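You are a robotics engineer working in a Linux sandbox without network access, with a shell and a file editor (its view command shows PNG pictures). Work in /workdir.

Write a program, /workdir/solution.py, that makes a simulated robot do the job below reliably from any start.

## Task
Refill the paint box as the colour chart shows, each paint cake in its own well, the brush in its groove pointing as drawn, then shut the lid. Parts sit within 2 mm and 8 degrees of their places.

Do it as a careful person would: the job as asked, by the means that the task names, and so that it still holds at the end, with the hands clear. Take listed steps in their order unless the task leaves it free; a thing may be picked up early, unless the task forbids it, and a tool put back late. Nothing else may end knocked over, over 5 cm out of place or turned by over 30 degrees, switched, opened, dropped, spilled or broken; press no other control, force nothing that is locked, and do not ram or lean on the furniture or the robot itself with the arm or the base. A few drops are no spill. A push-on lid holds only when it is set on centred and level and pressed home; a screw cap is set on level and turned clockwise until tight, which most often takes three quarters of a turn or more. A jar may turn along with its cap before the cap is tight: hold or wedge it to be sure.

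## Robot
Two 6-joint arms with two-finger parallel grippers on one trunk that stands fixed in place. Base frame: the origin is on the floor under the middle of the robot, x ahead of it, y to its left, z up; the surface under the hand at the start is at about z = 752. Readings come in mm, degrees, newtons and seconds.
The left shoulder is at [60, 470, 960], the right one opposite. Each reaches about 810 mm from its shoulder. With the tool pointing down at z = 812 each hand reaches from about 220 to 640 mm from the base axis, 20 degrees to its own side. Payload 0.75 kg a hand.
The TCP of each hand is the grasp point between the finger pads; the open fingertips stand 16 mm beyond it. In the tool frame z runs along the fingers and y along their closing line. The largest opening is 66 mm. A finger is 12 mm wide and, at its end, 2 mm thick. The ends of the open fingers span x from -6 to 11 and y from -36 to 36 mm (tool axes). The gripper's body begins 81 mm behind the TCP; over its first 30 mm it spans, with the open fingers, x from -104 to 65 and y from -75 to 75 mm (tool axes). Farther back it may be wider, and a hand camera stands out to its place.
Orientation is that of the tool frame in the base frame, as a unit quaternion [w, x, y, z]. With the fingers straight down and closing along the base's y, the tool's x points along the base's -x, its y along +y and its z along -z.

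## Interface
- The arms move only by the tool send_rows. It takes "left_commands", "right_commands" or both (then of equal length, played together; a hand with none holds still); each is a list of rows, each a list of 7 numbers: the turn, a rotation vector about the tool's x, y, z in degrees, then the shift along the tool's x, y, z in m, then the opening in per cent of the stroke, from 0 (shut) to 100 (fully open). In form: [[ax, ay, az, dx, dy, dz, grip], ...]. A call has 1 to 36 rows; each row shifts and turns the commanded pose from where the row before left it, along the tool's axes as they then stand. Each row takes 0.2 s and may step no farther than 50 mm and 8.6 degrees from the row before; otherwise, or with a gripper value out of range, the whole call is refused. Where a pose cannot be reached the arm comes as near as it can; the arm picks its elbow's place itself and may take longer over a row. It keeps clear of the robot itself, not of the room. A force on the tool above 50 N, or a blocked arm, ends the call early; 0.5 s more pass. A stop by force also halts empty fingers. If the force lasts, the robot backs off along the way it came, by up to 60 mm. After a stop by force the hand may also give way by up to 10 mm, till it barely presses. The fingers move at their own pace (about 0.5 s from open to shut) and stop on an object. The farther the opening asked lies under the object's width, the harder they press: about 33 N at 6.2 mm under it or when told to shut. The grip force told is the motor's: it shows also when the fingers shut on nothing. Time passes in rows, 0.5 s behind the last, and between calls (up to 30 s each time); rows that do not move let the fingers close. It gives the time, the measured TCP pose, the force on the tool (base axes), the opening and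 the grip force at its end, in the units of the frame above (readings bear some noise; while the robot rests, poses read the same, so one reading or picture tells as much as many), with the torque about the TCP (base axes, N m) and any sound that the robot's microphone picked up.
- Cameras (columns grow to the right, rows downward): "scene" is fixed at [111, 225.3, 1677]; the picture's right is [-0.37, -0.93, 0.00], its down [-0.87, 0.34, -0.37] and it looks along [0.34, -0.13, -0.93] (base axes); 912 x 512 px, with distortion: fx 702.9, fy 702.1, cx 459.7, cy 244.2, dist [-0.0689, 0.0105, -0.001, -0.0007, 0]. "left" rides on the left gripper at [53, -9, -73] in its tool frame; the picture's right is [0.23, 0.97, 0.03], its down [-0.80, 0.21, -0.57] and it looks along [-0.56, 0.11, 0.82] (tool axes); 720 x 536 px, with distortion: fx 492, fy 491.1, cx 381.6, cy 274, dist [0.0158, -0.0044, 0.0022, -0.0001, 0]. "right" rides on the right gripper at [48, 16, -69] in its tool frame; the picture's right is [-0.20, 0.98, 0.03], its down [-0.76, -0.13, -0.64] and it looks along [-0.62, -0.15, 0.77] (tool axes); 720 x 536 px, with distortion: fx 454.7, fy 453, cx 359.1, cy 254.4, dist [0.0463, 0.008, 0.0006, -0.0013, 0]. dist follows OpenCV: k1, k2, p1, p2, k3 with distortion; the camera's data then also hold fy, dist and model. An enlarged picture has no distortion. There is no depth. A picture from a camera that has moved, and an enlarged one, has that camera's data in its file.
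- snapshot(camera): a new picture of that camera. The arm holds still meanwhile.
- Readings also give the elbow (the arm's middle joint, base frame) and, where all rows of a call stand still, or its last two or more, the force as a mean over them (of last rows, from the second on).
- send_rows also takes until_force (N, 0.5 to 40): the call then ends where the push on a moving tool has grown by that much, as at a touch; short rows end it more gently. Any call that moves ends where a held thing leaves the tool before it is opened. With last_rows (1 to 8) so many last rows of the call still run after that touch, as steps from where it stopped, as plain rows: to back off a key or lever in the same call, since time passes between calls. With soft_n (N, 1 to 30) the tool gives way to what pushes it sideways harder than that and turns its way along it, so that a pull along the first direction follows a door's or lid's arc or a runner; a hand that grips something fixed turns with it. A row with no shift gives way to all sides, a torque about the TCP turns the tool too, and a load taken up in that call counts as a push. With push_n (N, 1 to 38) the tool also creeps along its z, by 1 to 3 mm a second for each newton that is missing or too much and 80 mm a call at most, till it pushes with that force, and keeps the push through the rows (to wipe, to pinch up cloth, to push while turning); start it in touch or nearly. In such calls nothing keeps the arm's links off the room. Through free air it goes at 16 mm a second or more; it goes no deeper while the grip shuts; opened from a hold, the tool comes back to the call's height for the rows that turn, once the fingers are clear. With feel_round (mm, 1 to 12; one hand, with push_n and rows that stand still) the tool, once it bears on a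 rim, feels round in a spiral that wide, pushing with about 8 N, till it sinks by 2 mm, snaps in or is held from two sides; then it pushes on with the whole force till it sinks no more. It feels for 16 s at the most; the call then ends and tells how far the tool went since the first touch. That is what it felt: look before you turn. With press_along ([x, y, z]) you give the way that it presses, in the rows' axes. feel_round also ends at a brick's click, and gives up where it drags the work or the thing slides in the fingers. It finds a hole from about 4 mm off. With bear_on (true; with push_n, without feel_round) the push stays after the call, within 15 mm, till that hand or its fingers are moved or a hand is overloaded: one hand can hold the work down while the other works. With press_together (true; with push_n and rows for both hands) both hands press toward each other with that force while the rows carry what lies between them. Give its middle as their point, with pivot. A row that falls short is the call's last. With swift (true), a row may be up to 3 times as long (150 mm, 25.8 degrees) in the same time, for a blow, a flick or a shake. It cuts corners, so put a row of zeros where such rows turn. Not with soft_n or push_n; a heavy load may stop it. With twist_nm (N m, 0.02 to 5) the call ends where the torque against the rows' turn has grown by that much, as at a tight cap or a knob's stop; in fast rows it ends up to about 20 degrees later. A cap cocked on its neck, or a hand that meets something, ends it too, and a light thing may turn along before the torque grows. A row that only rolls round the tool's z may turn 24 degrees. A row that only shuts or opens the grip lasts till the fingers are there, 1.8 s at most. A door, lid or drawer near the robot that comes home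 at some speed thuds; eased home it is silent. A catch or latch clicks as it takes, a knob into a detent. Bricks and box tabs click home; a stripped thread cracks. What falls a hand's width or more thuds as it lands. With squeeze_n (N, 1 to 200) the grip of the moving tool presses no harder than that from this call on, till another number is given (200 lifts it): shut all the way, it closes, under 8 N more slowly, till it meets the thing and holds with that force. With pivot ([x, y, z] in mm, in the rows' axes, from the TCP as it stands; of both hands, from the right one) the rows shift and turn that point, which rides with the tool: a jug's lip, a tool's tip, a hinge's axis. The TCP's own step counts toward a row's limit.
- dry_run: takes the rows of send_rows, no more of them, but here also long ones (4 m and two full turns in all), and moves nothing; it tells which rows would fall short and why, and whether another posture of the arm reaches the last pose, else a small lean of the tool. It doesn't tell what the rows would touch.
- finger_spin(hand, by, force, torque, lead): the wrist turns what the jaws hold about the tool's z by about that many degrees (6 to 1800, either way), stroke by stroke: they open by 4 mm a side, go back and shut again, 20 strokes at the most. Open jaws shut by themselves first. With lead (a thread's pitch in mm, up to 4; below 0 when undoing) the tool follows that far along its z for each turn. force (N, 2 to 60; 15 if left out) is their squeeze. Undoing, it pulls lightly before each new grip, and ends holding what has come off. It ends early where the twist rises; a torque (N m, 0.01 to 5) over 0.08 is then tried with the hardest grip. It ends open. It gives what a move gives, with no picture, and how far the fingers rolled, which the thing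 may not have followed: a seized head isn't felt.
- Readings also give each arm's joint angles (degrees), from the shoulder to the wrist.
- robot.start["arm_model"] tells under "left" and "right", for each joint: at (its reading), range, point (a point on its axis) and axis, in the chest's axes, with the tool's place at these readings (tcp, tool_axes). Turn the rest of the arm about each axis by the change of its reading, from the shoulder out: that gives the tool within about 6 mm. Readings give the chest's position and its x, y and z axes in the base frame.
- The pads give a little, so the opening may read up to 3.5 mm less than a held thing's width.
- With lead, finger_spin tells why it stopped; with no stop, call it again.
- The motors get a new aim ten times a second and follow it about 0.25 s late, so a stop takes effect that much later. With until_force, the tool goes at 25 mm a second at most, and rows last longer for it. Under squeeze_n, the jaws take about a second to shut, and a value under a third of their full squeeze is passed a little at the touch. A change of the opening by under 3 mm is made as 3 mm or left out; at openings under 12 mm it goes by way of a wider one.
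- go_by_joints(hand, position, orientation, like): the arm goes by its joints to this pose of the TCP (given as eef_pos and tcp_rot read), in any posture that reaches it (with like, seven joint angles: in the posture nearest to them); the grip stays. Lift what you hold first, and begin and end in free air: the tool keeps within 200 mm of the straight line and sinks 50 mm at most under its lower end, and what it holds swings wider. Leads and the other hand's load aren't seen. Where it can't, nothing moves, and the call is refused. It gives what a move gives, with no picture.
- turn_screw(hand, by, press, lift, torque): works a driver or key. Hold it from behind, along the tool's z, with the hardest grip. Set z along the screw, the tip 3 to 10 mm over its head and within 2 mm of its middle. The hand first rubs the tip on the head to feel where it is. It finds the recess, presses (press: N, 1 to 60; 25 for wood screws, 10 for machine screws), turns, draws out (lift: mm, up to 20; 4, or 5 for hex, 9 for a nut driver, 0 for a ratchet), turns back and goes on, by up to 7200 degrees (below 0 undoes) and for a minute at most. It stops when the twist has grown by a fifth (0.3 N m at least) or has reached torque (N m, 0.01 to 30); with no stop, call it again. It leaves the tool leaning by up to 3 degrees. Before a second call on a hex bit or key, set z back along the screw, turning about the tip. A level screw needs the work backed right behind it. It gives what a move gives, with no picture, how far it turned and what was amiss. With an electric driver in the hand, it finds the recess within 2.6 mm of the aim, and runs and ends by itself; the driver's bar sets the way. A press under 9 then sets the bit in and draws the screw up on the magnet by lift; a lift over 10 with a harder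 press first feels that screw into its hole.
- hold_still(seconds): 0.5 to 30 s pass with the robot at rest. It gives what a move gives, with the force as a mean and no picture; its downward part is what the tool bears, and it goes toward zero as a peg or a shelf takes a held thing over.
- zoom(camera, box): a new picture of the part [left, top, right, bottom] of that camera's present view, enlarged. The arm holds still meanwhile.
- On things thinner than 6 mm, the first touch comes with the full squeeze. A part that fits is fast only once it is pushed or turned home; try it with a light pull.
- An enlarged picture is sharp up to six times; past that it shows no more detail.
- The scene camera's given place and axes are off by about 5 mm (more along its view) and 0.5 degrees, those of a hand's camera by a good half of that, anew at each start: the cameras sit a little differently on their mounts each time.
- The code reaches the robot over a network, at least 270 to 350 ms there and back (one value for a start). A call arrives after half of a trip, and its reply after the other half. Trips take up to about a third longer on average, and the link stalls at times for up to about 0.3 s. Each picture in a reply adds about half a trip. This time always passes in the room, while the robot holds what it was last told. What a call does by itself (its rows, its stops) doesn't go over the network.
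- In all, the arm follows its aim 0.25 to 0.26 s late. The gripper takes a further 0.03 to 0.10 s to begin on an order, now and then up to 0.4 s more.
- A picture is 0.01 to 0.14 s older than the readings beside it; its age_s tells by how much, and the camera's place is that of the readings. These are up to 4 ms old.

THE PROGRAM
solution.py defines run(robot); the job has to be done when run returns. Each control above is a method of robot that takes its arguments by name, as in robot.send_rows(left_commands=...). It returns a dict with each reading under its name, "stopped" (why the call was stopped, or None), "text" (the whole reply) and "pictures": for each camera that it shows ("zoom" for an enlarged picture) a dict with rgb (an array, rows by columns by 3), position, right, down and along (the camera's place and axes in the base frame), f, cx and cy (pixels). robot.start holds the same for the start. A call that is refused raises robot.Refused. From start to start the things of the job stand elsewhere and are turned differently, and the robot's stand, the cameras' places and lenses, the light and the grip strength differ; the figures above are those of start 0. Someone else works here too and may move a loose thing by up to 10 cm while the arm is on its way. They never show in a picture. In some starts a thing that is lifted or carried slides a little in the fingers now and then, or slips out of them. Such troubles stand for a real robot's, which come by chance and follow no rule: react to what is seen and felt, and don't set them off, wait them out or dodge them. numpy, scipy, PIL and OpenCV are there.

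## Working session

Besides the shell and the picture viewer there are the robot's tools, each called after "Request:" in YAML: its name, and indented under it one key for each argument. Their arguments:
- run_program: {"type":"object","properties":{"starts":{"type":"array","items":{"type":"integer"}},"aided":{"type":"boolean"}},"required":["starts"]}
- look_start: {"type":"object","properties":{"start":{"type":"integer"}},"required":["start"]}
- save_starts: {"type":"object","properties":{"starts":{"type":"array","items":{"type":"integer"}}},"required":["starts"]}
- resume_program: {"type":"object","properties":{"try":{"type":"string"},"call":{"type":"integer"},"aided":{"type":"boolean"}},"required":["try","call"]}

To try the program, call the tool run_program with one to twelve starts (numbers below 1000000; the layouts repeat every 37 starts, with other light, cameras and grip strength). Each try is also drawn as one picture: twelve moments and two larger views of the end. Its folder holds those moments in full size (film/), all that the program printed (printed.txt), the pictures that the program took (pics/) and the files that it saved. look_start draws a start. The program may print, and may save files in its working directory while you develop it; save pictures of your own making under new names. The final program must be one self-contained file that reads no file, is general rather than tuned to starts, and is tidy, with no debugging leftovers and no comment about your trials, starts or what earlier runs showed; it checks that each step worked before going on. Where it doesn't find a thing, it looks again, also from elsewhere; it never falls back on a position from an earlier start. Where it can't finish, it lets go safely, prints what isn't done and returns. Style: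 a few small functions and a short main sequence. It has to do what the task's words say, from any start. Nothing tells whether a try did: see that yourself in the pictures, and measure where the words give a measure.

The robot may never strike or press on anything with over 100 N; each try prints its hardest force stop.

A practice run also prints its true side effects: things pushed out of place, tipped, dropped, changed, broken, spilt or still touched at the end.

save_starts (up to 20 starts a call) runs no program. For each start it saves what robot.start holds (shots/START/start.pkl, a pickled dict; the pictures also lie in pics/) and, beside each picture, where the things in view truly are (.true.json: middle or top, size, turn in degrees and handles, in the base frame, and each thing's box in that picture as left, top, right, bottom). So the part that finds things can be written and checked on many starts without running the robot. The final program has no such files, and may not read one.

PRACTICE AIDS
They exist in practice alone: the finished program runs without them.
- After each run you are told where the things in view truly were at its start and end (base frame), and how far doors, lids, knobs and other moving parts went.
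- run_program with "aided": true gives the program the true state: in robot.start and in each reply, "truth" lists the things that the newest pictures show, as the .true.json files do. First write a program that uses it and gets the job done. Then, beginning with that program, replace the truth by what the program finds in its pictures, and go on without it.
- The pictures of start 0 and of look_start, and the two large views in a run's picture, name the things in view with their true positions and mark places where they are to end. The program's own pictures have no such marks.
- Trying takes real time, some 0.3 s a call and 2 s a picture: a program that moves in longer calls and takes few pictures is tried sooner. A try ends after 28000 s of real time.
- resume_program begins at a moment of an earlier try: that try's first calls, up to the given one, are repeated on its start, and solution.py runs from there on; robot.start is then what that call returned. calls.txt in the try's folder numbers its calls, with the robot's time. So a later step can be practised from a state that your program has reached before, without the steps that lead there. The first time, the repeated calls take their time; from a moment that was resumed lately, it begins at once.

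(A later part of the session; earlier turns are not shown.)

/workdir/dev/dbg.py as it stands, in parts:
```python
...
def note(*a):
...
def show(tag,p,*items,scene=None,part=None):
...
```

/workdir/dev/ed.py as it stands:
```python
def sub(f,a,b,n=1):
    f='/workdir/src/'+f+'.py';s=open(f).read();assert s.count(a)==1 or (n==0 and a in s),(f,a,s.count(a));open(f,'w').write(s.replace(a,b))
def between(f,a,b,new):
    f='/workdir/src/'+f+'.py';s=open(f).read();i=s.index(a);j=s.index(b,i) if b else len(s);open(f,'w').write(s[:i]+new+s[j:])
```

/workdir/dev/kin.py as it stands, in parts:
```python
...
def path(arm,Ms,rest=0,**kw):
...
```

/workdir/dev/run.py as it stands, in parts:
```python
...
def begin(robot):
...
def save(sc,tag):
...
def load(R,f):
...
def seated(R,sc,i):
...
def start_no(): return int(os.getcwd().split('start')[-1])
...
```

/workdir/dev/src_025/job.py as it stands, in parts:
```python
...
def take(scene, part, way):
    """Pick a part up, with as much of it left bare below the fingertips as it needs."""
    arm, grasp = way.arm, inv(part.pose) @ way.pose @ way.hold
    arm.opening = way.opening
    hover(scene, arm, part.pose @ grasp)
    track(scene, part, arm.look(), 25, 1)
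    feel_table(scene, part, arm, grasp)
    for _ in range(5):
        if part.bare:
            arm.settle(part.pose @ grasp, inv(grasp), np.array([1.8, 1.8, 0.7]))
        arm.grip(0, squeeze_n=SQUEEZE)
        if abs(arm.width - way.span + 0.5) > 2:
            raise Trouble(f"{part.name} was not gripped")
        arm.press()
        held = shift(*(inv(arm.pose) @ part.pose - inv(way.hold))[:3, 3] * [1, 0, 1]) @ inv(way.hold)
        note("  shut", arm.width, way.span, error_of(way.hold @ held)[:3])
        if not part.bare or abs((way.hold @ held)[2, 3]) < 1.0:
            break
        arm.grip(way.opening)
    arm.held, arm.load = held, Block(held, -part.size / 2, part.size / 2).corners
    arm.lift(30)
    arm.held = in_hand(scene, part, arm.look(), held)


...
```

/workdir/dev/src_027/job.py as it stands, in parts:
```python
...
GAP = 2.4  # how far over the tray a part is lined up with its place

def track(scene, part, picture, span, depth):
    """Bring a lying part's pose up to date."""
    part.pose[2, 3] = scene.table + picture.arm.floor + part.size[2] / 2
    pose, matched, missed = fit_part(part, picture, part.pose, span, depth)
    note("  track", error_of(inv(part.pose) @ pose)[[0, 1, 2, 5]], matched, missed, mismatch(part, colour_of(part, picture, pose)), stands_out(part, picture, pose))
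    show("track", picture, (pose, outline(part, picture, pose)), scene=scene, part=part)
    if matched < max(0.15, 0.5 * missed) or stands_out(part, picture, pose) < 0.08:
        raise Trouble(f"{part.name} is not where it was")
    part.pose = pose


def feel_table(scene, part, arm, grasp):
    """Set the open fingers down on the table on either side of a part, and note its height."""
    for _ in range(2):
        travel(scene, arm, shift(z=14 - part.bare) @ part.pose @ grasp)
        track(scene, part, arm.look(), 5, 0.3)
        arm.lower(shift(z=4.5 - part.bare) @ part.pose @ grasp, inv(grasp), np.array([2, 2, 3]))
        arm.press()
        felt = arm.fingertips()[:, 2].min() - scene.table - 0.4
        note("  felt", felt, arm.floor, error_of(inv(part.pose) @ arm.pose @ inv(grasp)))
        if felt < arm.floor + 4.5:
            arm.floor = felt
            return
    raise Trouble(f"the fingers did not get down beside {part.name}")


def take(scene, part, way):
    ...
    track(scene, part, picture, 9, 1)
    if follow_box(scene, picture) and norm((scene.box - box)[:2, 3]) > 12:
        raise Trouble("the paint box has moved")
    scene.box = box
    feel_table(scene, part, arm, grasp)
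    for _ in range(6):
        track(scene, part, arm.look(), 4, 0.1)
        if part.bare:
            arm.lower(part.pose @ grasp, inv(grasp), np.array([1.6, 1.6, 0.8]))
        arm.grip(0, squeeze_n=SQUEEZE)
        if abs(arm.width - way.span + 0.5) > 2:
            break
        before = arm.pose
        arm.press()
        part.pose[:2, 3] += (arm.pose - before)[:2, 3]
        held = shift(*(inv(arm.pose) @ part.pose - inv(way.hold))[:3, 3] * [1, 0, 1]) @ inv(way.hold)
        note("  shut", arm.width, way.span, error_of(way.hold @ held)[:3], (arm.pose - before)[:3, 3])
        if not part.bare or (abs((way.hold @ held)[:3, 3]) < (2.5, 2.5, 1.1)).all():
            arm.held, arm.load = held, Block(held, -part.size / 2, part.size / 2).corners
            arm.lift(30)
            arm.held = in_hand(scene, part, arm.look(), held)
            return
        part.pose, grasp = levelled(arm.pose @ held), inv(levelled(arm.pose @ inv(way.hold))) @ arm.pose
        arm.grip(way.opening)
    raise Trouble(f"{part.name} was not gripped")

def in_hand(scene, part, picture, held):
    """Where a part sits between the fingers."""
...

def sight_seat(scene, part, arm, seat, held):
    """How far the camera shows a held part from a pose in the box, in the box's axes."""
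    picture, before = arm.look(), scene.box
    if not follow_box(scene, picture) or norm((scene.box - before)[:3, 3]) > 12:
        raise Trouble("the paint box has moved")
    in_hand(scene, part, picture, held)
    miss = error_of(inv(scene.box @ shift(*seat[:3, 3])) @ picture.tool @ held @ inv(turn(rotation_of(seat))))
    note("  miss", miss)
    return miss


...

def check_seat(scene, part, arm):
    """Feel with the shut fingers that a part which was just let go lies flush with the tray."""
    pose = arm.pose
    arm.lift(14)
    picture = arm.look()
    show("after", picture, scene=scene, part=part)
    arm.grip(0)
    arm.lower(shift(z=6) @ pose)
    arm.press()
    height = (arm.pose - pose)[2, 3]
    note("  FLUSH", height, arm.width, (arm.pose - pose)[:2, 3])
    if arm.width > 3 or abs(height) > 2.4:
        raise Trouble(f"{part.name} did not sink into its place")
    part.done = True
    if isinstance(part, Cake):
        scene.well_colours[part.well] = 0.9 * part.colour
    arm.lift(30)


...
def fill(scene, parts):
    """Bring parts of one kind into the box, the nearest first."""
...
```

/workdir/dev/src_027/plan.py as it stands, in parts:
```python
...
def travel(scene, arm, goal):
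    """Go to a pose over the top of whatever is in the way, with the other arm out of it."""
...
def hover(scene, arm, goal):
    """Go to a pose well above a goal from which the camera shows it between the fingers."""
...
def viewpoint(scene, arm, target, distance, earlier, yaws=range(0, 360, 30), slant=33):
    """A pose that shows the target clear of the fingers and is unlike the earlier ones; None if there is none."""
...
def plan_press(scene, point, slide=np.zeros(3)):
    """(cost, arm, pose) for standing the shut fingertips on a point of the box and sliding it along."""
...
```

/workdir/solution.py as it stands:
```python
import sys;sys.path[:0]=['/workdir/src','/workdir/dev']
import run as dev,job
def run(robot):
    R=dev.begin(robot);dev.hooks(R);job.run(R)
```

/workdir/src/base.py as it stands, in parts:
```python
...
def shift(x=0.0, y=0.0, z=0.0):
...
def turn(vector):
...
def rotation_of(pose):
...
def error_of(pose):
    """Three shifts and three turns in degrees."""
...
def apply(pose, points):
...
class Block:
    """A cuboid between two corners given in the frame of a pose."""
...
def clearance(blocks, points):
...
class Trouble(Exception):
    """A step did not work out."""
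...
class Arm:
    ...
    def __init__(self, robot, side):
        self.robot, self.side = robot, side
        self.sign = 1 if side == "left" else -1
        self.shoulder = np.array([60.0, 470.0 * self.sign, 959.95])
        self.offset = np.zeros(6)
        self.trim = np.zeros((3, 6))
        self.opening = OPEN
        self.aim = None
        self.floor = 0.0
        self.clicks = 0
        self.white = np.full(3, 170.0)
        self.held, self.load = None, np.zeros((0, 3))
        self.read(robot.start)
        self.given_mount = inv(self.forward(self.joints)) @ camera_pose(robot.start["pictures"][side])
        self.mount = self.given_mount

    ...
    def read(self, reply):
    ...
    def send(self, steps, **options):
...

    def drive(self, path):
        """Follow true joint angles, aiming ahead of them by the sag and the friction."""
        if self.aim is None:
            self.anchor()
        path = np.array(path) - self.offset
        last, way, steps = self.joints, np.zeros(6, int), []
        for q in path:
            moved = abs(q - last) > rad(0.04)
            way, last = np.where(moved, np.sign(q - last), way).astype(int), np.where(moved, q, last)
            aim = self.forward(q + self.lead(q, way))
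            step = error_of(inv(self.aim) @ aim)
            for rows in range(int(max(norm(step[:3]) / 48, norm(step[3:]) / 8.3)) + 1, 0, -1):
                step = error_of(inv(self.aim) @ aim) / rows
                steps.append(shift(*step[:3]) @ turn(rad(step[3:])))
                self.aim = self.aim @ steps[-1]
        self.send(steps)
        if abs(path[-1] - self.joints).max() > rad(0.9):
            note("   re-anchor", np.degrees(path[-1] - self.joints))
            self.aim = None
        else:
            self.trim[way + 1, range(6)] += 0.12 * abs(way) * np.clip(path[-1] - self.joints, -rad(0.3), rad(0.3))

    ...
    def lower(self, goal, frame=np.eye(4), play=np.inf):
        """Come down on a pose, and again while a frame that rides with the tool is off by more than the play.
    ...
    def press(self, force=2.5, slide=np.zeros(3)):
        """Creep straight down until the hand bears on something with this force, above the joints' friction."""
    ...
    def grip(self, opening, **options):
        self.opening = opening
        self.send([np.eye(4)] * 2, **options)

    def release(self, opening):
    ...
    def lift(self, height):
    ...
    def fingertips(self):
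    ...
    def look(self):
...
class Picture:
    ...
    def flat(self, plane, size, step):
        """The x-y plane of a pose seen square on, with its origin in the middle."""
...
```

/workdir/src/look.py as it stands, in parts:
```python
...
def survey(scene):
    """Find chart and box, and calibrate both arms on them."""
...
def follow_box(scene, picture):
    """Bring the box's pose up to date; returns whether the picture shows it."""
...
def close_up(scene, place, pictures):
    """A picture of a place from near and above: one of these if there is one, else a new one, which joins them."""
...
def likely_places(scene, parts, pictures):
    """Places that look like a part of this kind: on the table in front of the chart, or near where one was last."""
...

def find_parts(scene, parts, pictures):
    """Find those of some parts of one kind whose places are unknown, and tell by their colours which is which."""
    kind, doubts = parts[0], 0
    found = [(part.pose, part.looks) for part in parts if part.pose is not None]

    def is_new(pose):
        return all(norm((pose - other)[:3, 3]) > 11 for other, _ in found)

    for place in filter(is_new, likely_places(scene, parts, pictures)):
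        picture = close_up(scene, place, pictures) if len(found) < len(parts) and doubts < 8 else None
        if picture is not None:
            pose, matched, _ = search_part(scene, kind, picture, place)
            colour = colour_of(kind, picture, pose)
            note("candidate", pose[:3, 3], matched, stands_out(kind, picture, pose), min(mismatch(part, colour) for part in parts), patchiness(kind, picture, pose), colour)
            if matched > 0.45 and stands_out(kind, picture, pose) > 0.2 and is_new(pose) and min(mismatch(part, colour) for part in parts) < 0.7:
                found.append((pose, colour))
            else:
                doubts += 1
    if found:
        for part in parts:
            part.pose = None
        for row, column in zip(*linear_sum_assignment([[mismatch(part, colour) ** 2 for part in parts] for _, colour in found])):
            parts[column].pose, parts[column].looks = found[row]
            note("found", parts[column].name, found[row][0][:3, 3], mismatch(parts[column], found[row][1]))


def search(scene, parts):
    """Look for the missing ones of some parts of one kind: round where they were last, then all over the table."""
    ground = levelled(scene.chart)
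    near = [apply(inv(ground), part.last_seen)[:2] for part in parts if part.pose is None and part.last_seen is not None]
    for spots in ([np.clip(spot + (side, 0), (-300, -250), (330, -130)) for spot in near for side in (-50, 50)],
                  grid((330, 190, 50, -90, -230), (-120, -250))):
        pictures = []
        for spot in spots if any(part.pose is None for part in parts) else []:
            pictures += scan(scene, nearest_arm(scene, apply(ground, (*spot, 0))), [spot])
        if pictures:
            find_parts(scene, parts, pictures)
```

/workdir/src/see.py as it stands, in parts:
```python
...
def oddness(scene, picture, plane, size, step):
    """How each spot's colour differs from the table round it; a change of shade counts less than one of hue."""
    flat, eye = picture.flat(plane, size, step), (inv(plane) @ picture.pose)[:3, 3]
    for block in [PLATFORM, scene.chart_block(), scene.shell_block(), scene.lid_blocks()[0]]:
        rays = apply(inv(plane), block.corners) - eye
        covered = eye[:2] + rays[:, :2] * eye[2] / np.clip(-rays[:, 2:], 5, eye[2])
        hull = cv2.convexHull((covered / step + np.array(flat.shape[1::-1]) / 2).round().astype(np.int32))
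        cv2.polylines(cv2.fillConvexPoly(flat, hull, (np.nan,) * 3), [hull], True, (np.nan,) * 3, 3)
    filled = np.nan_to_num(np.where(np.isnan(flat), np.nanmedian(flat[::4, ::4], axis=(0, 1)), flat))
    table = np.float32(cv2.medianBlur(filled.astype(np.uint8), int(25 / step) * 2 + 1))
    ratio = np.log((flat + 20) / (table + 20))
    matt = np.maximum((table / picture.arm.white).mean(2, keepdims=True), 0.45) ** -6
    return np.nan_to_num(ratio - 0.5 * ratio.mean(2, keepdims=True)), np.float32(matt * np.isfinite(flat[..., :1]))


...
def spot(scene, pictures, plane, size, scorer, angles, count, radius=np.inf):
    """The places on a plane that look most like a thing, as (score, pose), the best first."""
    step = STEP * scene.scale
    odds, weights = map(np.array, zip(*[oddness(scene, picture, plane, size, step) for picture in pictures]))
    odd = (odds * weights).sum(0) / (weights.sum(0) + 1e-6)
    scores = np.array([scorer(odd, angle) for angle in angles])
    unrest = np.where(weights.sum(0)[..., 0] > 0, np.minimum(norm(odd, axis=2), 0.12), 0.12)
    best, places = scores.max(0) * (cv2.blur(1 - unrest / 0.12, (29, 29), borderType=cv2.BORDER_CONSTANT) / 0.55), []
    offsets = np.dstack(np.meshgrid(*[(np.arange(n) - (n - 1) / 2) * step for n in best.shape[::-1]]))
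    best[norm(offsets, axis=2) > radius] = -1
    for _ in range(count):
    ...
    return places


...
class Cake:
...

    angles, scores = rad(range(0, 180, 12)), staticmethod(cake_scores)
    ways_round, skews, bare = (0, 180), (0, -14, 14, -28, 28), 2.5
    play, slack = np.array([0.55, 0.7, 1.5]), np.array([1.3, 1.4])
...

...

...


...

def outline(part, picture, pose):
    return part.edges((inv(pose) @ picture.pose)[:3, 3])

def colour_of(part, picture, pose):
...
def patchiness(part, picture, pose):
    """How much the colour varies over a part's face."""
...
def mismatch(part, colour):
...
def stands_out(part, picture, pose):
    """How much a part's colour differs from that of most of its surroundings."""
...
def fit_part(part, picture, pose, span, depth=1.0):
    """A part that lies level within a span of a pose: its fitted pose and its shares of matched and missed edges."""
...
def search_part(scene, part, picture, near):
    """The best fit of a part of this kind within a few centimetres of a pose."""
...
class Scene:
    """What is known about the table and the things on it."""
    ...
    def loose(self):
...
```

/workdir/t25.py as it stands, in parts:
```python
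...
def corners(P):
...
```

```bash
cd /workdir && cat > /tmp/e3.py <<'EOF'
import sys;sys.path.insert(0,'dev')
from ed import *
sub('see','''    """How each spot's colour differs from the table round it; a change of shade counts less than one of hue."""''','''    """How each spot's colour differs from the table round it, weighted, with the weight as a fourth channel.

    A change of shade counts less than one of hue, and glare has little weight.
    """''')
sub('see','''    matt = np.maximum((table / picture.arm.white).mean(2, keepdims=True), 0.45) ** -6
    return np.nan_to_num(ratio - 0.5 * ratio.mean(2, keepdims=True)), np.float32(matt * np.isfinite(flat[..., :1]))''','''    weight = np.maximum((table / picture.arm.white).mean(2, keepdims=True), 0.45) ** -6 * np.isfinite(flat[..., :1])
    return np.float32(np.dstack([weight * np.nan_to_num(ratio - 0.5 * ratio.mean(2, keepdims=True)), weight]))''')
sub('see','''    odds, weights = map(np.array, zip(*[oddness(scene, picture, plane, size, step) for picture in pictures]))
    odd = (odds * weights).sum(0) / (weights.sum(0) + 1e-6)
''','''    total = sum(oddness(scene, picture, plane, size, step) for picture in pictures)
    odd = total[..., :3] / (total[..., 3:] + 1e-6)
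''')
sub('see','weights.sum(0)[..., 0] > 0','total[..., 3] > 0')
sub('see','(0, -14, 14, -28, 28), 2.5','(0, -14, 14, -28, 28), 3.1')
between('look','def find_parts','def search(','''def find_parts(scene, parts, pictures):
    """Find those of some parts of one kind whose places are unknown, and tell by their colours which is which."""
    kind, doubts = parts[0], 0
    found = [(part.pose, part.looks) for part in parts if part.pose is not None]
    taken = [body(part, part.pose) for part in scene.loose()]
    for place in likely_places(scene, parts, pictures):
        wanted = len(found) < len(parts) and doubts < 8 and clearance(taken, place[:3, 3]) > 4
        picture = close_up(scene, place, pictures) if wanted else None
        if picture is not None:
            pose, matched, _ = search_part(scene, kind, picture, place)
            colour, clear = colour_of(kind, picture, pose), stands_out(kind, picture, pose) - 2 * patchiness(kind, picture, pose)
            note("candidate", pose[:3, 3], matched, stands_out(kind, picture, pose), min(mismatch(part, colour) for part in parts), patchiness(kind, picture, pose), colour)
            if matched > 0.3 and clear > 0.08 and clearance(taken, pose[:3, 3]) > 2 and min(mismatch(part, colour) for part in parts) < 0.7:
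                found.append((pose, colour))
                taken.append(body(kind, pose))
            else:
                doubts += 1
    if found:
        for part in parts:
            part.pose = None
        for row, column in zip(*linear_sum_assignment([[mismatch(part, colour) ** 2 for part in parts] for _, colour in found])):
            parts[column].pose, parts[column].looks = found[row]
            note("found", parts[column].name, found[row][0][:3, 3], mismatch(parts[column], found[row][1]))


''')
sub('see','def outline(part','''def body(part, pose):
    return Block(pose, -part.size / 2, part.size / 2)


def outline(part''')
import re
for m in('plan','job'):
    f=f'/workdir/src/{m}.py';s=open(f).read();s=re.sub(r'Block\(([\w.]+), -(\w+)\.size / 2, \2\.size / 2\)',r'body(\2, \1)',s);open(f,'w').write(s)
sub('base','def drive(self, path):','def drive(self, path, **options):')
sub('base','        self.send(steps)\n','        self.send(steps, **options)\n')
sub('base','''        self.opening = opening
        self.send([np.eye(4)] * 2, **options)''','''        """Move the fingers while the hand stays put."""
        self.opening = opening
        self.drive([self.joints + self.offset] * 2, **options)''')
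between('job','def track','def feel_table','''def track(scene, part, picture, span, depth):
    """Bring a lying part's pose up to date."""
    part.pose[2, 3] = scene.table + picture.arm.floor + part.size[2] / 2
    pose, matched, missed = fit_part(part, picture, part.pose, span, depth)
    clear = stands_out(part, picture, pose)
    note("  track", error_of(inv(part.pose) @ pose)[[0, 1, 2, 5]], matched, missed, mismatch(part, colour_of(part, picture, pose)), clear)
    show("track", picture, (pose, outline(part, picture, pose)), scene=scene, part=part)
    if matched < max(0.15, (0.5 - 0.3 * clear) * missed) or clear < 0.08:
        raise Trouble(f"{part.name} is not where it was")
    part.pose = pose


''')
sub('job','''        before = arm.pose
        arm.press()
        part.pose[:2, 3] += (arm.pose - before)[:2, 3]
''','')
sub('job',', error_of(way.hold @ held)[:3], (arm.pose - before)[:3, 3])',', error_of(way.hold @ held)[:3])')
sub('job','(2.5, 2.5, 1.1)','(2.5, 2.5, 0.95)')
sub('job','np.array([1.6, 1.6, 0.8])','np.array([1.6, 1.6, 0.75])')
between('job','def sight_seat','def check_seat','''def sight_seat(scene, part, arm, seat, trust=0.3):
    """How far the camera shows a held part from a pose in the box, in the box's axes."""
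    picture, before = arm.look(), scene.box
    if not follow_box(scene, picture) or norm((scene.box - before)[:3, 3]) > 12:
        raise Trouble("the paint box has moved")
    slip = error_of(inv(arm.held) @ in_hand(scene, part, picture, arm.held))
    arm.held = arm.held @ shift(*trust * slip[:3])
    miss = error_of(inv(scene.box @ shift(*seat[:3, 3])) @ picture.tool @ arm.held @ inv(turn(rotation_of(seat))))
    note("  miss", miss)
    return miss


def insert(scene, part, arm, seat):
    """Lower a part into its place until the fingertips stand on the tray, and let go."""
    seat = shift(z=GAP - body(part, seat).corners[:, 2].min()) @ seat
    hover(scene, arm, scene.box @ seat @ inv(arm.held))
    sight_seat(scene, part, arm, seat)
    travel(scene, arm, shift(z=9) @ scene.box @ seat @ inv(arm.held))
    sight_seat(scene, part, arm, seat)
    for attempt in range(10):
        start = shift(*-arm.drift) @ seat
        arm.lower(scene.box @ start @ inv(arm.held), arm.held @ inv(turn(rotation_of(seat))), part.play)
        if (abs(sight_seat(scene, part, arm, start)[[0, 1, 5]]) < np.r_[part.play[:2] + 0.15, 1.2] * 1.1**attempt).all():
            arm.press()
            miss = sight_seat(scene, part, arm, seat, trust=0)
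            arm.drift = np.clip(arm.drift + 0.35 * miss[:2], -1.8, 1.8)
            height = apply(inv(scene.box), arm.fingertips())[:, 2].min()
            note("  PRESSED", miss[:3], height, apply(inv(arm.pose @ arm.held), arm.fingertips())[:, 2].min() + part.size[2] / 2, arm.drift)
            if min(height, miss[2] + GAP + part.bare + 0.3) < 1.2 and (abs(miss[:2]) < part.slack).all():
                return arm.release(max(arm.width + 5, 12.5))
    raise Trouble(f"{part.name} could not be lined up")


''')
sub('base','self.floor = 0.0\n','self.floor, self.drift = 0.0, np.zeros(2)\n')
EOF
python3 /tmp/e3.py; grep -n "body(" src/*.py | wc -l
cat > dev/drv_lodged.py <<'EOF'
import sys;sys.path[:0]=['/workdir/src','/workdir/dev']
from run import *
def run(robot):
    R=begin(robot);sc=load(R,'027_start20/scene_212.pkl');arm=sc.arms[0];arm.aim=None;arm.opening=arm.width;sc.busy=arm;arm.drift=np.zeros(2)
    pose=arm.pose;arm.lift(14);follow_box(sc,arm.look());arm.grip(0);arm.lower(shift(z=8)@pose)
    def st(t): print(t,np.round((arm.pose-pose)[:3,3],1),np.int32(arm.reply['left_ft_force']),seated(R,sc,9))
    arm.press();st('2.5')
    for f in (6,10,15):
        arm.press(f);st(f)
    arm.lift(20);show('x',arm.look())
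EOF
cp dev/drv_lodged.py solution.py
```

```text
8
```

Request:
resume_program:
  try: "027_start20"
  call: 254
  aided: true

```text
start 20: the program ran to its end; ended at 536 s after 12 calls; force stops 0; side effects: none; picture: runs/028_start20/film.png
truly, at the start (base frame, mm): watercolour paint box middle [421.0, 228.0, 755.0], turned 97.0 degrees; light green paint cake middle [385.0, 124.0, 750.0], turned 84.0 degrees; white paint cake middle [393.0, 62.0, 750.0], turned -88.0 degrees; dark green paint cake middle [530.0, 147.0, 750.0], turned -168.0 degrees; yellow paint cake middle [542.0, -66.0, 750.0], turned 53.0 degrees; ochre paint cake middle [413.0, 29.0, 750.0], turned 126.0 degrees; scarlet paint cake middle [492.0, 135.0, 750.0], turned 74.0 degrees; light brown paint cake middle [517.0, 87.0, 750.0], turned -15.0 degrees; crimson paint cake middle [563.0, -19.0, 750.0], turned -157.0 degrees; dark brown paint cake middle [448.0, 54.0, 750.0], turned 60.0 degrees; bright blue paint cake middle [397.0, -49.0, 750.0], turned 7.0 degrees; black paint cake middle [438.0, 108.0, 750.0], turned 87.0 degrees; dark blue paint cake middle [485.0, -25.0, 750.0], turned -139.0 degrees; pocket paintbrush middle [439.0, 416.0, 749.0], turned -31.0 degrees; paint box lid middle [494.0, 237.0, 801.0], turned to 122.0 degrees (shut 0.0, open 122.0); colour chart middle [640.0, 264.0, 882.0], turned -86.0 degrees
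truly, at the end (base frame, mm): watercolour paint box middle [424.0, 226.0, 755.0], turned 97.0 degrees; light green paint cake middle [406.0, 274.0, 758.0], turned -83.0 degrees; white paint cake middle [393.0, 62.0, 750.0], turned -88.0 degrees; dark green paint cake middle [408.0, 255.0, 758.0], turned 96.0 degrees; yellow paint cake middle [542.0, -66.0, 750.0], turned 53.0 degrees; ochre paint cake middle [413.0, 29.0, 750.0], turned 126.0 degrees; scarlet paint cake middle [426.0, -13.0, 750.0], turned 1.0 degrees; light brown paint cake middle [416.0, 195.0, 761.0], turned 97.0 degrees; crimson paint cake middle [563.0, -19.0, 750.0], turned -157.0 degrees; dark brown paint cake middle [448.0, 54.0, 750.0], turned 60.0 degrees; bright blue paint cake middle [397.0, -49.0, 750.0], turned 7.0 degrees; black paint cake middle [418.0, 175.0, 758.0], turned -84.0 degrees; dark blue paint cake middle [485.0, -25.0, 750.0], turned -139.0 degrees; pocket paintbrush middle [439.0, 416.0, 749.0], turned -31.0 degrees; paint box lid middle [497.0, 234.0, 801.0], turned to 122.0 degrees (shut 0.0, open 122.0); colour chart middle [640.0, 264.0, 882.0], turned -86.0 degrees
truly, parts that move: paint box lid turns from 0 (shut) to 122 (open) degrees: 122 at the start, 122 to 122 on the way, 122 at the end
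2.5 [ 0.50 -0.00  5.40] [0 0 6] [20.89 1.88 15.00] yaw 0 tilt 44 box [422.0, 227.0, 755.0] 97
6 [ 1.00 -0.40  5.20] [-2  1  9] [20.77 0.88 15.00] yaw 0 tilt 44 box [423.0, 227.0, 755.0] 97
10 [ 1.20 -0.70  5.00] [-1  1 11] [19.77 1.01 15.00] yaw 0 tilt 44 box [423.0, 226.0, 755.0] 97
15 [ 1.80 -1.40  4.80] [-2  2 16] [20.77 0.88 15.00] yaw 0 tilt 43 box [424.0, 226.0, 755.0] 97
```

```bash
cd /workdir && python3 t38.py 027_start20 262 810 "light brown" "dark brown" | awk '{k=$0; sub(/.*light/,"",k); sub(/dark.*/,"",k); sub(/.*\]/,"",k); if($0~/light/ && k!=p){print; p=k}}' | cut -c1-170 | tail -8;  python3 t38.py 027_start20 786 796 "light brown" "dark brown"| cut -c1-170
```

```text
262 send l 2  [418.8, 196.8, 783.7] [1 0 3] 9.3  light [415 192 761] y97 t44 dark  [448  54 750] y60 t0
541 send l 2  [439.0, 234.4, 777.7] [ 0 -2  0] 16.2  light [417 192 761] y97 t43 dark  [450  55 750] y70 t0
610 send l 8  [443.5, 196.5, 783.2] [0 0 2] 11.0  light [417 192 761] y98 t43 dark  [450  55 750] y70 t0
786 send l 6  [424.6, 190.7, 785.7] [-2  2  5] 11.0  light [422 189 760] y97 t42 dark  [422 189 771] y-82 t1
787 send l 7  [424.0, 189.7, 783.1] [0 0 1] 11.0  light [422 191 758] y98 t1 dark  [421 188 768] y-82 t0
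788 send l 8  [423.9, 190.5, 783.3] [1 0 1] 11.0  light [422 191 758] y98 t0 dark  [421 189 769] y-82 t0
802 send l 2  [425.6, 191.2, 784.5] [ 0 -1  1] 8.4  light [422 191 757] y98 t2 dark  [422 191 765] y-82 t2
804 send l 5  [425.2, 191.8, 811.9] [ 0  0 -2] 8.1  light [422 191 758] y98 t0 dark  [422 191 765] y-82 t0
786 send l 6  [424.6, 190.7, 785.7] [-2  2  5] 11.0  light [422 189 760] y97 t42 dark  [422 189 771] y-82 t1
787 send l 7  [424.0, 189.7, 783.1] [0 0 1] 11.0  light [422 191 758] y98 t1 dark  [421 188 768] y-82 t0
788 send l 8  [423.9, 190.5, 783.3] [1 0 1] 11.0  light [422 191 758] y98 t0 dark  [421 189 769] y-82 t0
789 snap light [422 191 758] y98 t0 dark  [421 189 769] y-82 t0
790 send l 8  [424.2, 192.1, 784.1] [0 0 2] 11.0  light [422 191 758] y98 t0 dark  [421 191 769] y-82 t0
791 snap light [422 191 758] y98 t0 dark  [422 191 769] y-82 t0
792 send l 6 2.5 [424.9, 191.9, 779.3] [0 1 7] 11.0  light [422 191 757] y98 t0 dark  [422 190 765] y-82 t0
793 snap light [422 191 757] y98 t0 dark  [422 190 765] y-82 t0
794 send l 2  [425.2, 191.6, 779.2] [ 2 -1  0] 16.2  light [422 190 758] y98 t0 dark  [422 190 765] y-82 t0
795 go_b l 0  [425.0, 191.7, 779.2] [0 0 0] 16.2  light [422 190 758] y98 t0 dark  [422 190 765] y-82 t0
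796 send l 4  [424.5, 192.0, 792.3] [ 0 -1 -3] 16.2  light [422 190 758] y98 t0 dark  [422 190 765] y-82 t0
```

```bash
cd /workdir && cat > dev/drv_lodged.py <<'EOF'
import sys;sys.path[:0]=['/workdir/src','/workdir/dev']
from run import *
def run(robot):
    R=begin(robot);sc=load(R,'027_start20/scene_212.pkl');arm=sc.arms[0];arm.aim=None;arm.opening=arm.width;sc.busy=arm;arm.drift=np.zeros(2)
    pose=arm.pose;arm.lift(14);follow_box(sc,arm.look());arm.grip(0);bx=sc.box[:3,0]
    def st(t): print(t,np.round((inv(sc.box)@(arm.pose-pose))[:3,3],1),np.int32(arm.reply['left_ft_force']),seated(R,sc,9))
    for x in (-6,4):
        arm.lower(shift(*bx*x+8*Z)@pose,play=np.array([1.5,.7,2]));arm.press();st(x);arm.press(8);st('8N')
    arm.lift(20);show('x',arm.look())
EOF
cp dev/drv_lodged.py solution.py
```

```text
(no output)
```

Request:
resume_program:
  try: "027_start20"
  call: 254
  aided: true

```text
start 20: the program ran to its end; ended at 542 s after 15 calls; force stops 0; side effects: none; picture: runs/029_start20/film.png
truly, at the start (base frame, mm): watercolour paint box middle [421.0, 228.0, 755.0], turned 97.0 degrees; light green paint cake middle [385.0, 124.0, 750.0], turned 84.0 degrees; white paint cake middle [393.0, 62.0, 750.0], turned -88.0 degrees; dark green paint cake middle [530.0, 147.0, 750.0], turned -168.0 degrees; yellow paint cake middle [542.0, -66.0, 750.0], turned 53.0 degrees; ochre paint cake middle [413.0, 29.0, 750.0], turned 126.0 degrees; scarlet paint cake middle [492.0, 135.0, 750.0], turned 74.0 degrees; light brown paint cake middle [517.0, 87.0, 750.0], turned -15.0 degrees; crimson paint cake middle [563.0, -19.0, 750.0], turned -157.0 degrees; dark brown paint cake middle [448.0, 54.0, 750.0], turned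 60.0 degrees; bright blue paint cake middle [397.0, -49.0, 750.0], turned 7.0 degrees; black paint cake middle [438.0, 108.0, 750.0], turned 87.0 degrees; dark blue paint cake middle [485.0, -25.0, 750.0], turned -139.0 degrees; pocket paintbrush middle [439.0, 416.0, 749.0], turned -31.0 degrees; paint box lid middle [494.0, 237.0, 801.0], turned to 122.0 degrees (shut 0.0, open 122.0); colour chart middle [640.0, 264.0, 882.0], turned -86.0 degrees
truly, at the end (base frame, mm): watercolour paint box middle [424.0, 224.0, 755.0], turned 97.0 degrees; light green paint cake middle [406.0, 272.0, 758.0], turned -83.0 degrees; white paint cake middle [393.0, 62.0, 750.0], turned -88.0 degrees; dark green paint cake middle [408.0, 253.0, 758.0], turned 97.0 degrees; yellow paint cake middle [542.0, -66.0, 750.0], turned 53.0 degrees; ochre paint cake middle [413.0, 29.0, 750.0], turned 126.0 degrees; scarlet paint cake middle [426.0, -13.0, 750.0], turned 1.0 degrees; light brown paint cake middle [417.0, 192.0, 761.0], turned 97.0 degrees; crimson paint cake middle [563.0, -19.0, 750.0], turned -157.0 degrees; dark brown paint cake middle [448.0, 54.0, 750.0], turned 60.0 degrees; bright blue paint cake middle [397.0, -49.0, 750.0], turned 7.0 degrees; black paint cake middle [419.0, 174.0, 758.0], turned -83.0 degrees; dark blue paint cake middle [485.0, -25.0, 750.0], turned -139.0 degrees; pocket paintbrush middle [439.0, 416.0, 749.0], turned -31.0 degrees; paint box lid middle [497.0, 233.0, 801.0], turned to 122.0 degrees (shut 0.0, open 122.0); colour chart middle [640.0, 264.0, 882.0], turned -86.0 degrees
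truly, parts that move: paint box lid turns from 0 (shut) to 122 (open) degrees: 122 at the start, 122 to 122 on the way, 122 at the end
-6 [-6.30  0.90 -0.20] [-1  0  7] [19.77 1.01 14.00] yaw 0 tilt 46 box [423.0, 225.0, 755.0] 97
8N [-5.60  1.40 -0.40] [-3  1 11] [20.89 1.88 14.00] yaw 0 tilt 47 box [423.0, 225.0, 755.0] 97
4 [4.60 0.50 5.90] [0 1 8] [20.77 0.88 15.00] yaw 0 tilt 46 box [424.0, 225.0, 755.0] 97
8N [5.30 1.30 5.90] [-1  3 11] [20.89 1.88 15.00] yaw 0 tilt 46 box [424.0, 224.0, 755.0] 97
```

```bash
cd /workdir && cat > dev/drv_lodged.py <<'EOF'
import sys;sys.path[:0]=['/workdir/src','/workdir/dev']
from run import *
def run(robot):
    R=begin(robot);sc=load(R,'027_start20/scene_212.pkl');arm=sc.arms[0];arm.aim=None;arm.opening=arm.width;sc.busy=arm;arm.drift=np.zeros(2)
    pose=arm.pose;bx=sc.box[:3,0]
    def st(t): print(t,np.round((inv(sc.box)@(arm.pose-pose))[:3,3],1),np.int32(arm.reply['left_ft_force']),arm.width,seated(R,sc,9))
    arm.grip(20);arm.press();st('open');arm.grip(0,squeeze_n=25);st('pinch');show('x',arm.look());arm.lift(5);st('lift');arm.grip(18);st('open');arm.lift(14);st('up')
    arm.grip(0);arm.lower(shift(z=8)@pose);arm.press();st('p');arm.press(4,slide=4*bx);st('slide+');arm.press(4,slide=-4*bx);st('slide-');arm.press(25);st('25')
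    arm.lift(20);show('x',arm.look())
EOF
cp dev/drv_lodged.py solution.py
```

```text
(no output)
```

Request:
resume_program:
  try: "027_start20"
  call: 254
  aided: true

```text
start 20: the program ran to its end; ended at 545 s after 18 calls; force stops 0; side effects: none; picture: runs/030_start20/film.png
truly, at the start (base frame, mm): watercolour paint box middle [421.0, 228.0, 755.0], turned 97.0 degrees; light green paint cake middle [385.0, 124.0, 750.0], turned 84.0 degrees; white paint cake middle [393.0, 62.0, 750.0], turned -88.0 degrees; dark green paint cake middle [530.0, 147.0, 750.0], turned -168.0 degrees; yellow paint cake middle [542.0, -66.0, 750.0], turned 53.0 degrees; ochre paint cake middle [413.0, 29.0, 750.0], turned 126.0 degrees; scarlet paint cake middle [492.0, 135.0, 750.0], turned 74.0 degrees; light brown paint cake middle [517.0, 87.0, 750.0], turned -15.0 degrees; crimson paint cake middle [563.0, -19.0, 750.0], turned -157.0 degrees; dark brown paint cake middle [448.0, 54.0, 750.0], turned 60.0 degrees; bright blue paint cake middle [397.0, -49.0, 750.0], turned 7.0 degrees; black paint cake middle [438.0, 108.0, 750.0], turned 87.0 degrees; dark blue paint cake middle [485.0, -25.0, 750.0], turned -139.0 degrees; pocket paintbrush middle [439.0, 416.0, 749.0], turned -31.0 degrees; paint box lid middle [494.0, 237.0, 801.0], turned to 122.0 degrees (shut 0.0, open 122.0); colour chart middle [640.0, 264.0, 882.0], turned -86.0 degrees
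truly, at the end (base frame, mm): watercolour paint box middle [430.0, 219.0, 755.0], turned 98.0 degrees; light green paint cake middle [412.0, 266.0, 758.0], turned -82.0 degrees; white paint cake middle [393.0, 62.0, 750.0], turned -88.0 degrees; dark green paint cake middle [414.0, 246.0, 758.0], turned 98.0 degrees; yellow paint cake middle [542.0, -66.0, 750.0], turned 53.0 degrees; ochre paint cake middle [413.0, 29.0, 750.0], turned 126.0 degrees; scarlet paint cake middle [426.0, -13.0, 750.0], turned 1.0 degrees; light brown paint cake middle [422.0, 190.0, 760.0], turned -172.0 degrees; crimson paint cake middle [563.0, -19.0, 750.0], turned -157.0 degrees; dark brown paint cake middle [448.0, 54.0, 750.0], turned 60.0 degrees; bright blue paint cake middle [397.0, -49.0, 750.0], turned 7.0 degrees; black paint cake middle [425.0, 167.0, 758.0], turned -82.0 degrees; dark blue paint cake middle [485.0, -25.0, 750.0], turned -139.0 degrees; pocket paintbrush middle [439.0, 416.0, 749.0], turned -31.0 degrees; paint box lid middle [503.0, 229.0, 801.0], turned to 122.0 degrees (shut 0.0, open 122.0); colour chart middle [640.0, 264.0, 882.0], turned -86.0 degrees
truly, parts that move: paint box lid turns from 0 (shut) to 122 (open) degrees: 122 at the start, 122 to 122 on the way, 122 at the end
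open [ 1.40  1.40 -0.10] [-4  3  8] 20.3 [20.77 0.88 15.00] yaw -1 tilt 45 box [423.0, 227.0, 755.0] 97
pinch [0.90 0.90 0.00] [-2  0  0] 6.4 [17.45 -0.22 14.00] yaw -24 tilt 90 box [425.0, 223.0, 755.0] 98
lift [0.70 0.50 4.70] [ 0 -1 -3] 6.4 [18.58 0.63 19.00] yaw 86 tilt 90 box [424.0, 224.0, 755.0] 98
open [0.60 0.60 4.70] [-1  1  0] 18.3 [17.72 1.76 14.00] yaw -90 tilt 90 box [424.0, 224.0, 755.0] 98
up [ 1.20  1.00 19.30] [ 2 -1 -3] 18.3 [17.72 1.76 14.00] yaw -90 tilt 90 box [424.0, 224.0, 755.0] 98
p [0.30 0.30 3.90] [-3  1  8] 0.0 [18.71 1.62 14.00] yaw 34 tilt 90 box [424.0, 224.0, 755.0] 98
slide+ [0.30 0.40 4.00] [-4  3  6] 0.0 [18.71 1.62 14.00] yaw 36 tilt 90 box [424.0, 224.0, 755.0] 98
slide- [0.80 0.80 3.70] [ 1 -1  6] 0.0 [17.59 0.77 14.00] yaw 31 tilt 90 box [425.0, 223.0, 755.0] 98
25 [5.10 5.00 3.80] [-8  6 27] 0.0 [17.59 0.77 14.00] yaw 26 tilt 90 box [430.0, 219.0, 755.0] 98
```

```bash
cd /workdir && cat > dev/drv_groove.py <<'EOF'
import sys;sys.path[:0]=['/workdir/src','/workdir/dev']
from run import *
def run(robot):
    R=begin(robot);sc=Scene(R);survey(sc);b=sc.parts[-1];find_parts(sc,[b],sc.pictures);find_parts(sc,sc.parts[:-1],sc.pictures);save(sc,'found')
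    off={0:-6,8:-3.5,11:3.5,20:6}[start_no()];b.seat[0,3]=off*sc.scale
    fill(sc,[b]);b.seat[0,3]=0;arm=sc.busy
    def st(t):
        arm.opening=66;earlier=[];out=[]
        for k in range(2):
            pose=viewpoint(sc,arm,apply(sc.box,(0,-20,0)),170,earlier,slant=25);travel(sc,arm,pose);earlier.append(pose);p=arm.look();follow_box(sc,p)
            q,m,_=fit_part(b,p,sc.box@shift(z=-b.size[2]/2-1.5)@b.seat,9,.7);out.append(dbg.fmt((inv(sc.box)@q)[:3,3]/sc.scale))
        cv2.imwrite(f'g_{R.n:04d}.png',np.uint8(np.nan_to_num(p.flat(sc.box@shift(0,-37*sc.scale,-.5),np.array((130,24))*sc.scale,.15*sc.scale)))[...,::-1])
        print(t,*out,seated(R,sc,12)[:40])
    st(off)
    for way in (-np.sign(off),np.sign(off)):
        slide=sc.box[:3,0]*way*16;_,arm,pose=plan_press(sc,apply(sc.box,(12,-37.5*sc.scale,1.5)),slide);arm.opening=0
        travel(sc,arm,shift(z=20)@pose);arm.lower(shift(z=4)@pose,play=np.array([1,1,2]));arm.press();arm.press(slide=slide);arm.lift(30);st(way)
EOF
cp dev/drv_groove.py solution.py
```

```text
(no output)
```

Request:
run_program:
  starts: [0,8,11,20]
  aided: true

```text
start 0: the program ran to its end; ended at 269 s after 124 calls; force stops 0; side effects: none; picture: runs/031_start0/film.png
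truly, at the start (base frame, mm): watercolour paint box middle [426.0, 161.0, 760.0], turned 90.0 degrees; light green paint cake middle [401.0, -178.0, 755.0], turned 24.0 degrees; white paint cake middle [497.0, -190.0, 755.0], turned 103.0 degrees; dark green paint cake middle [459.0, 47.0, 755.0], turned 137.0 degrees; yellow paint cake middle [505.0, -104.0, 755.0], turned -171.0 degrees; ochre paint cake middle [440.0, -68.0, 755.0], turned -35.0 degrees; scarlet paint cake middle [468.0, -31.0, 755.0], turned -170.0 degrees; light brown paint cake middle [560.0, -160.0, 755.0], turned -20.0 degrees; crimson paint cake middle [469.0, -147.0, 755.0], turned -115.0 degrees; dark brown paint cake middle [397.0, 37.0, 755.0], turned 93.0 degrees; bright blue paint cake middle [425.0, -25.0, 755.0], turned 43.0 degrees; black paint cake middle [394.0, -83.0, 755.0], turned 33.0 degrees; dark blue paint cake middle [560.0, -97.0, 755.0], turned 78.0 degrees; pocket paintbrush middle [435.0, 306.0, 754.0], turned 12.0 degrees; paint box lid middle [499.0, 161.0, 805.0], turned to 122.0 degrees (shut 0.0, open 122.0); colour chart middle [643.0, 163.0, 887.0], turned -88.0 degrees
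truly, at the end (base frame, mm): watercolour paint box middle [424.0, 160.0, 760.0], turned 90.0 degrees; light green paint cake middle [401.0, -178.0, 755.0], turned 24.0 degrees; white paint cake middle [497.0, -190.0, 755.0], turned 103.0 degrees; dark green paint cake middle [459.0, 47.0, 755.0], turned 137.0 degrees; yellow paint cake middle [505.0, -104.0, 755.0], turned -171.0 degrees; ochre paint cake middle [440.0, -68.0, 755.0], turned -35.0 degrees; scarlet paint cake middle [468.0, -31.0, 755.0], turned -170.0 degrees; light brown paint cake middle [560.0, -160.0, 755.0], turned -20.0 degrees; crimson paint cake middle [469.0, -147.0, 755.0], turned -115.0 degrees; dark brown paint cake middle [397.0, 37.0, 755.0], turned 93.0 degrees; bright blue paint cake middle [425.0, -25.0, 755.0], turned 43.0 degrees; black paint cake middle [394.0, -83.0, 755.0], turned 33.0 degrees; dark blue paint cake middle [560.0, -97.0, 755.0], turned 78.0 degrees; pocket paintbrush middle [391.0, 168.0, 765.0], turned 90.0 degrees; paint box lid middle [496.0, 160.0, 805.0], turned to 122.0 degrees (shut 0.0, open 122.0); colour chart middle [643.0, 163.0, 887.0], turned -88.0 degrees
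truly, parts that move: paint box lid turns from 0 (shut) to 122 (open) degrees: 122 at the start, 122 to 122 on the way, 122 at the end
-6 [-6.19 -38.66 -2.53] [-6.05 -38.01 -2.30] [-6.00 -0.06 13.00] yaw 0 tilt 0 box [42
1 [4.84 -36.84 -1.41] [4.93 -37.01 -1.45] [4.00 0.94 13.00] yaw 0 tilt 0 box [424.
-1 [-7.89 -36.79 -1.86] [-7.79 -37.39 -2.32] [-8.00 0.94 13.00] yaw 0 tilt 0 box [424

start 8: the program ran to its end; ended at 271 s after 126 calls; force stops 0; side effects: none; picture: runs/031_start8/film.png
truly, at the start (base frame, mm): watercolour paint box middle [442.0, 174.0, 753.0], turned -67.0 degrees; light green paint cake middle [388.0, -167.0, 747.0], turned 1.0 degrees; white paint cake middle [333.0, -107.0, 747.0], turned -168.0 degrees; dark green paint cake middle [401.0, -105.0, 747.0], turned -13.0 degrees; yellow paint cake middle [326.0, 9.0, 747.0], turned -11.0 degrees; ochre paint cake middle [483.0, -41.0, 747.0], turned 164.0 degrees; scarlet paint cake middle [434.0, -154.0, 747.0], turned -11.0 degrees; light brown paint cake middle [361.0, -9.0, 747.0], turned -162.0 degrees; crimson paint cake middle [448.0, 55.0, 747.0], turned 166.0 degrees; dark brown paint cake middle [389.0, -62.0, 747.0], turned -106.0 degrees; bright blue paint cake middle [323.0, -49.0, 747.0], turned 61.0 degrees; black paint cake middle [479.0, -147.0, 747.0], turned -60.0 degrees; dark blue paint cake middle [449.0, -77.0, 747.0], turned -73.0 degrees; pocket paintbrush middle [500.0, 284.0, 746.0], turned -30.0 degrees; paint box lid middle [372.0, 145.0, 800.0], turned to 122.0 degrees (shut 0.0, open 122.0); colour chart middle [624.0, 133.0, 879.0], turned -98.0 degrees
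truly, at the end (base frame, mm): watercolour paint box middle [448.0, 174.0, 753.0], turned -68.0 degrees; yellow paint cake middle [326.0, 9.0, 747.0], turned -11.0 degrees; light brown paint cake middle [361.0, -9.0, 747.0], turned -162.0 degrees; crimson paint cake middle [448.0, 55.0, 747.0], turned 166.0 degrees; pocket paintbrush middle [481.0, 186.0, 758.0], turned -67.0 degrees; paint box lid middle [378.0, 145.0, 800.0], turned to 122.0 degrees (shut 0.0, open 122.0); colour chart middle [624.0, 133.0, 879.0], turned -98.0 degrees; felt pen middle [712.0, 368.0, 751.0], turned -100.0 degrees; felt pen cap middle [758.0, 359.0, 751.0], turned -100.0 degrees; pencil middle [747.0, 393.0, 748.0], turned -6.0 degrees; rinsing bowl middle [603.0, -450.0, 775.0], turned -64.0 degrees; bauble card middle [709.0, 520.0, 744.0], turned -94.0 degrees; art book cover middle [881.0, 202.0, 761.0], turned to -0.0 degrees (shut 0.0, open 180.0); art book middle [881.0, 204.0, 754.0], turned -82.0 degrees; sponge middle [572.0, -265.0, 762.0]; eraser middle [886.0, 350.0, 750.0], turned -23.0 degrees
truly, parts that move: paint box lid turns from 0 (shut) to 122 (open) degrees: 122 at the start, 122 to 122 on the way, 122 at the end; art book cover turns from 0 (shut) to 180 (open) degrees: -0 at the start, -0 to -0 on the way, -0 at the end
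-3.5 [-4.82 -38.59 -2.46] [-4.15 -39.01 -1.82] [-3.46 0.45 14.00] yaw 1 tilt 0 box [447
1.0 [6.12 -37.46 -1.69] [6.09 -36.63 -1.58] [6.16 1.60 14.00] yaw -1 tilt 0 box [446
-1.0 [-1.03 -37.48 -1.92] [-1.14 -37.04 -1.69] [-1.24 0.63 14.00] yaw 1 tilt 0 box [448

start 11: the program ran to its end; ended at 295 s after 128 calls; force stops 0; side effects: none; picture: runs/031_start11/film.png
truly, at the start (base frame, mm): watercolour paint box middle [371.0, 220.0, 763.0], turned 106.0 degrees; light green paint cake middle [492.0, -56.0, 757.0], turned -114.0 degrees; white paint cake middle [445.0, -104.0, 757.0], turned -24.0 degrees; dark green paint cake middle [380.0, 25.0, 757.0], turned -8.0 degrees; yellow paint cake middle [377.0, -52.0, 757.0], turned 110.0 degrees; ochre paint cake middle [330.0, 55.0, 757.0], turned -144.0 degrees; scarlet paint cake middle [459.0, 87.0, 757.0], turned 126.0 degrees; light brown paint cake middle [476.0, 44.0, 757.0], turned 94.0 degrees; crimson paint cake middle [344.0, -95.0, 757.0], turned 178.0 degrees; dark brown paint cake middle [452.0, -13.0, 757.0], turned 114.0 degrees; bright blue paint cake middle [414.0, -77.0, 757.0], turned 37.0 degrees; black paint cake middle [383.0, 109.0, 757.0], turned 79.0 degrees; dark blue paint cake middle [421.0, 41.0, 757.0], turned -25.0 degrees; pocket paintbrush middle [375.0, 368.0, 756.0], turned -149.0 degrees; paint box lid middle [448.0, 243.0, 813.0], turned to 122.0 degrees (shut 0.0, open 122.0); colour chart middle [582.0, 254.0, 888.0], turned -84.0 degrees
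truly, at the end (base frame, mm): watercolour paint box middle [370.0, 220.0, 763.0], turned 106.0 degrees; light green paint cake middle [492.0, -56.0, 757.0], turned -114.0 degrees; white paint cake middle [445.0, -104.0, 757.0], turned -24.0 degrees; dark green paint cake middle [380.0, 25.0, 757.0], turned -8.0 degrees; yellow paint cake middle [377.0, -52.0, 757.0], turned 110.0 degrees; ochre paint cake middle [330.0, 55.0, 757.0], turned -144.0 degrees; scarlet paint cake middle [459.0, 87.0, 757.0], turned 126.0 degrees; light brown paint cake middle [476.0, 44.0, 757.0], turned 94.0 degrees; crimson paint cake middle [344.0, -95.0, 757.0], turned 178.0 degrees; dark brown paint cake middle [452.0, -13.0, 757.0], turned 114.0 degrees; bright blue paint cake middle [414.0, -77.0, 757.0], turned 37.0 degrees; black paint cake middle [383.0, 109.0, 757.0], turned 79.0 degrees; dark blue paint cake middle [421.0, 41.0, 757.0], turned -25.0 degrees; pocket paintbrush middle [336.0, 205.0, 768.0], turned 107.0 degrees; paint box lid middle [447.0, 242.0, 813.0], turned to 122.0 degrees (shut 0.0, open 122.0); colour chart middle [582.0, 254.0, 888.0], turned -84.0 degrees
truly, parts that move: paint box lid turns from 0 (shut) to 122 (open) degrees: 122 at the start, 122 to 122 on the way, 122 at the end
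3.5 [4.70 -39.08 -2.10] [4.82 -37.76 -1.08] [5.73 -0.51 15.00] yaw 1 tilt 0 box [370
-1.0 [3.34 -37.78 -1.56] [3.36 -38.22 -1.56] [3.81 0.05 15.00] yaw 0 tilt 0 box [367.
1.0 [4.20 -37.71 -1.38] [4.39 -38.08 -1.33] [5.05 0.73 15.00] yaw 1 tilt 0 box [370.

start 20: the program ran to its end; ended at 274 s after 119 calls; force stops 0; side effects: none; picture: runs/031_start20/film.png
truly, at the start (base frame, mm): watercolour paint box middle [421.0, 228.0, 755.0], turned 97.0 degrees; light green paint cake middle [385.0, 124.0, 750.0], turned 84.0 degrees; white paint cake middle [393.0, 62.0, 750.0], turned -88.0 degrees; dark green paint cake middle [530.0, 147.0, 750.0], turned -168.0 degrees; yellow paint cake middle [542.0, -66.0, 750.0], turned 53.0 degrees; ochre paint cake middle [413.0, 29.0, 750.0], turned 126.0 degrees; scarlet paint cake middle [492.0, 135.0, 750.0], turned 74.0 degrees; light brown paint cake middle [517.0, 87.0, 750.0], turned -15.0 degrees; crimson paint cake middle [563.0, -19.0, 750.0], turned -157.0 degrees; dark brown paint cake middle [448.0, 54.0, 750.0], turned 60.0 degrees; bright blue paint cake middle [397.0, -49.0, 750.0], turned 7.0 degrees; black paint cake middle [438.0, 108.0, 750.0], turned 87.0 degrees; dark blue paint cake middle [485.0, -25.0, 750.0], turned -139.0 degrees; pocket paintbrush middle [439.0, 416.0, 749.0], turned -31.0 degrees; paint box lid middle [494.0, 237.0, 801.0], turned to 122.0 degrees (shut 0.0, open 122.0); colour chart middle [640.0, 264.0, 882.0], turned -86.0 degrees
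truly, at the end (base frame, mm): watercolour paint box middle [419.0, 228.0, 755.0], turned 96.0 degrees; light green paint cake middle [385.0, 124.0, 750.0], turned 84.0 degrees; white paint cake middle [393.0, 62.0, 750.0], turned -88.0 degrees; dark green paint cake middle [530.0, 147.0, 750.0], turned -168.0 degrees; yellow paint cake middle [542.0, -66.0, 750.0], turned 53.0 degrees; ochre paint cake middle [413.0, 29.0, 750.0], turned 126.0 degrees; scarlet paint cake middle [492.0, 135.0, 750.0], turned 74.0 degrees; light brown paint cake middle [517.0, 87.0, 750.0], turned -15.0 degrees; crimson paint cake middle [563.0, -19.0, 750.0], turned -157.0 degrees; dark brown paint cake middle [448.0, 54.0, 750.0], turned 60.0 degrees; bright blue paint cake middle [397.0, -49.0, 750.0], turned 7.0 degrees; black paint cake middle [438.0, 108.0, 750.0], turned 87.0 degrees; dark blue paint cake middle [485.0, -25.0, 750.0], turned -139.0 degrees; pocket paintbrush middle [385.0, 217.0, 760.0], turned 96.0 degrees; paint box lid middle [492.0, 236.0, 801.0], turned to 122.0 degrees (shut 0.0, open 122.0); colour chart middle [640.0, 264.0, 882.0], turned -86.0 degrees
truly, parts that move: paint box lid turns from 0 (shut) to 122 (open) degrees: 122 at the start, 122 to 122 on the way, 122 at the end
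6 [7.18 -38.17 -1.56] [7.18 -37.68 -1.40] [7.49 0.47 13.00] yaw 0 tilt 0 box [420.
-1 [7.13 -37.52 -1.64] [7.25 -37.27 -1.87] [6.50 0.58 14.00] yaw 0 tilt 0 box [419.
1 [7.42 -37.75 -2.23] [7.66 -37.62 -2.29] [7.39 -0.52 13.00] yaw 0 tilt 0 box [419
```

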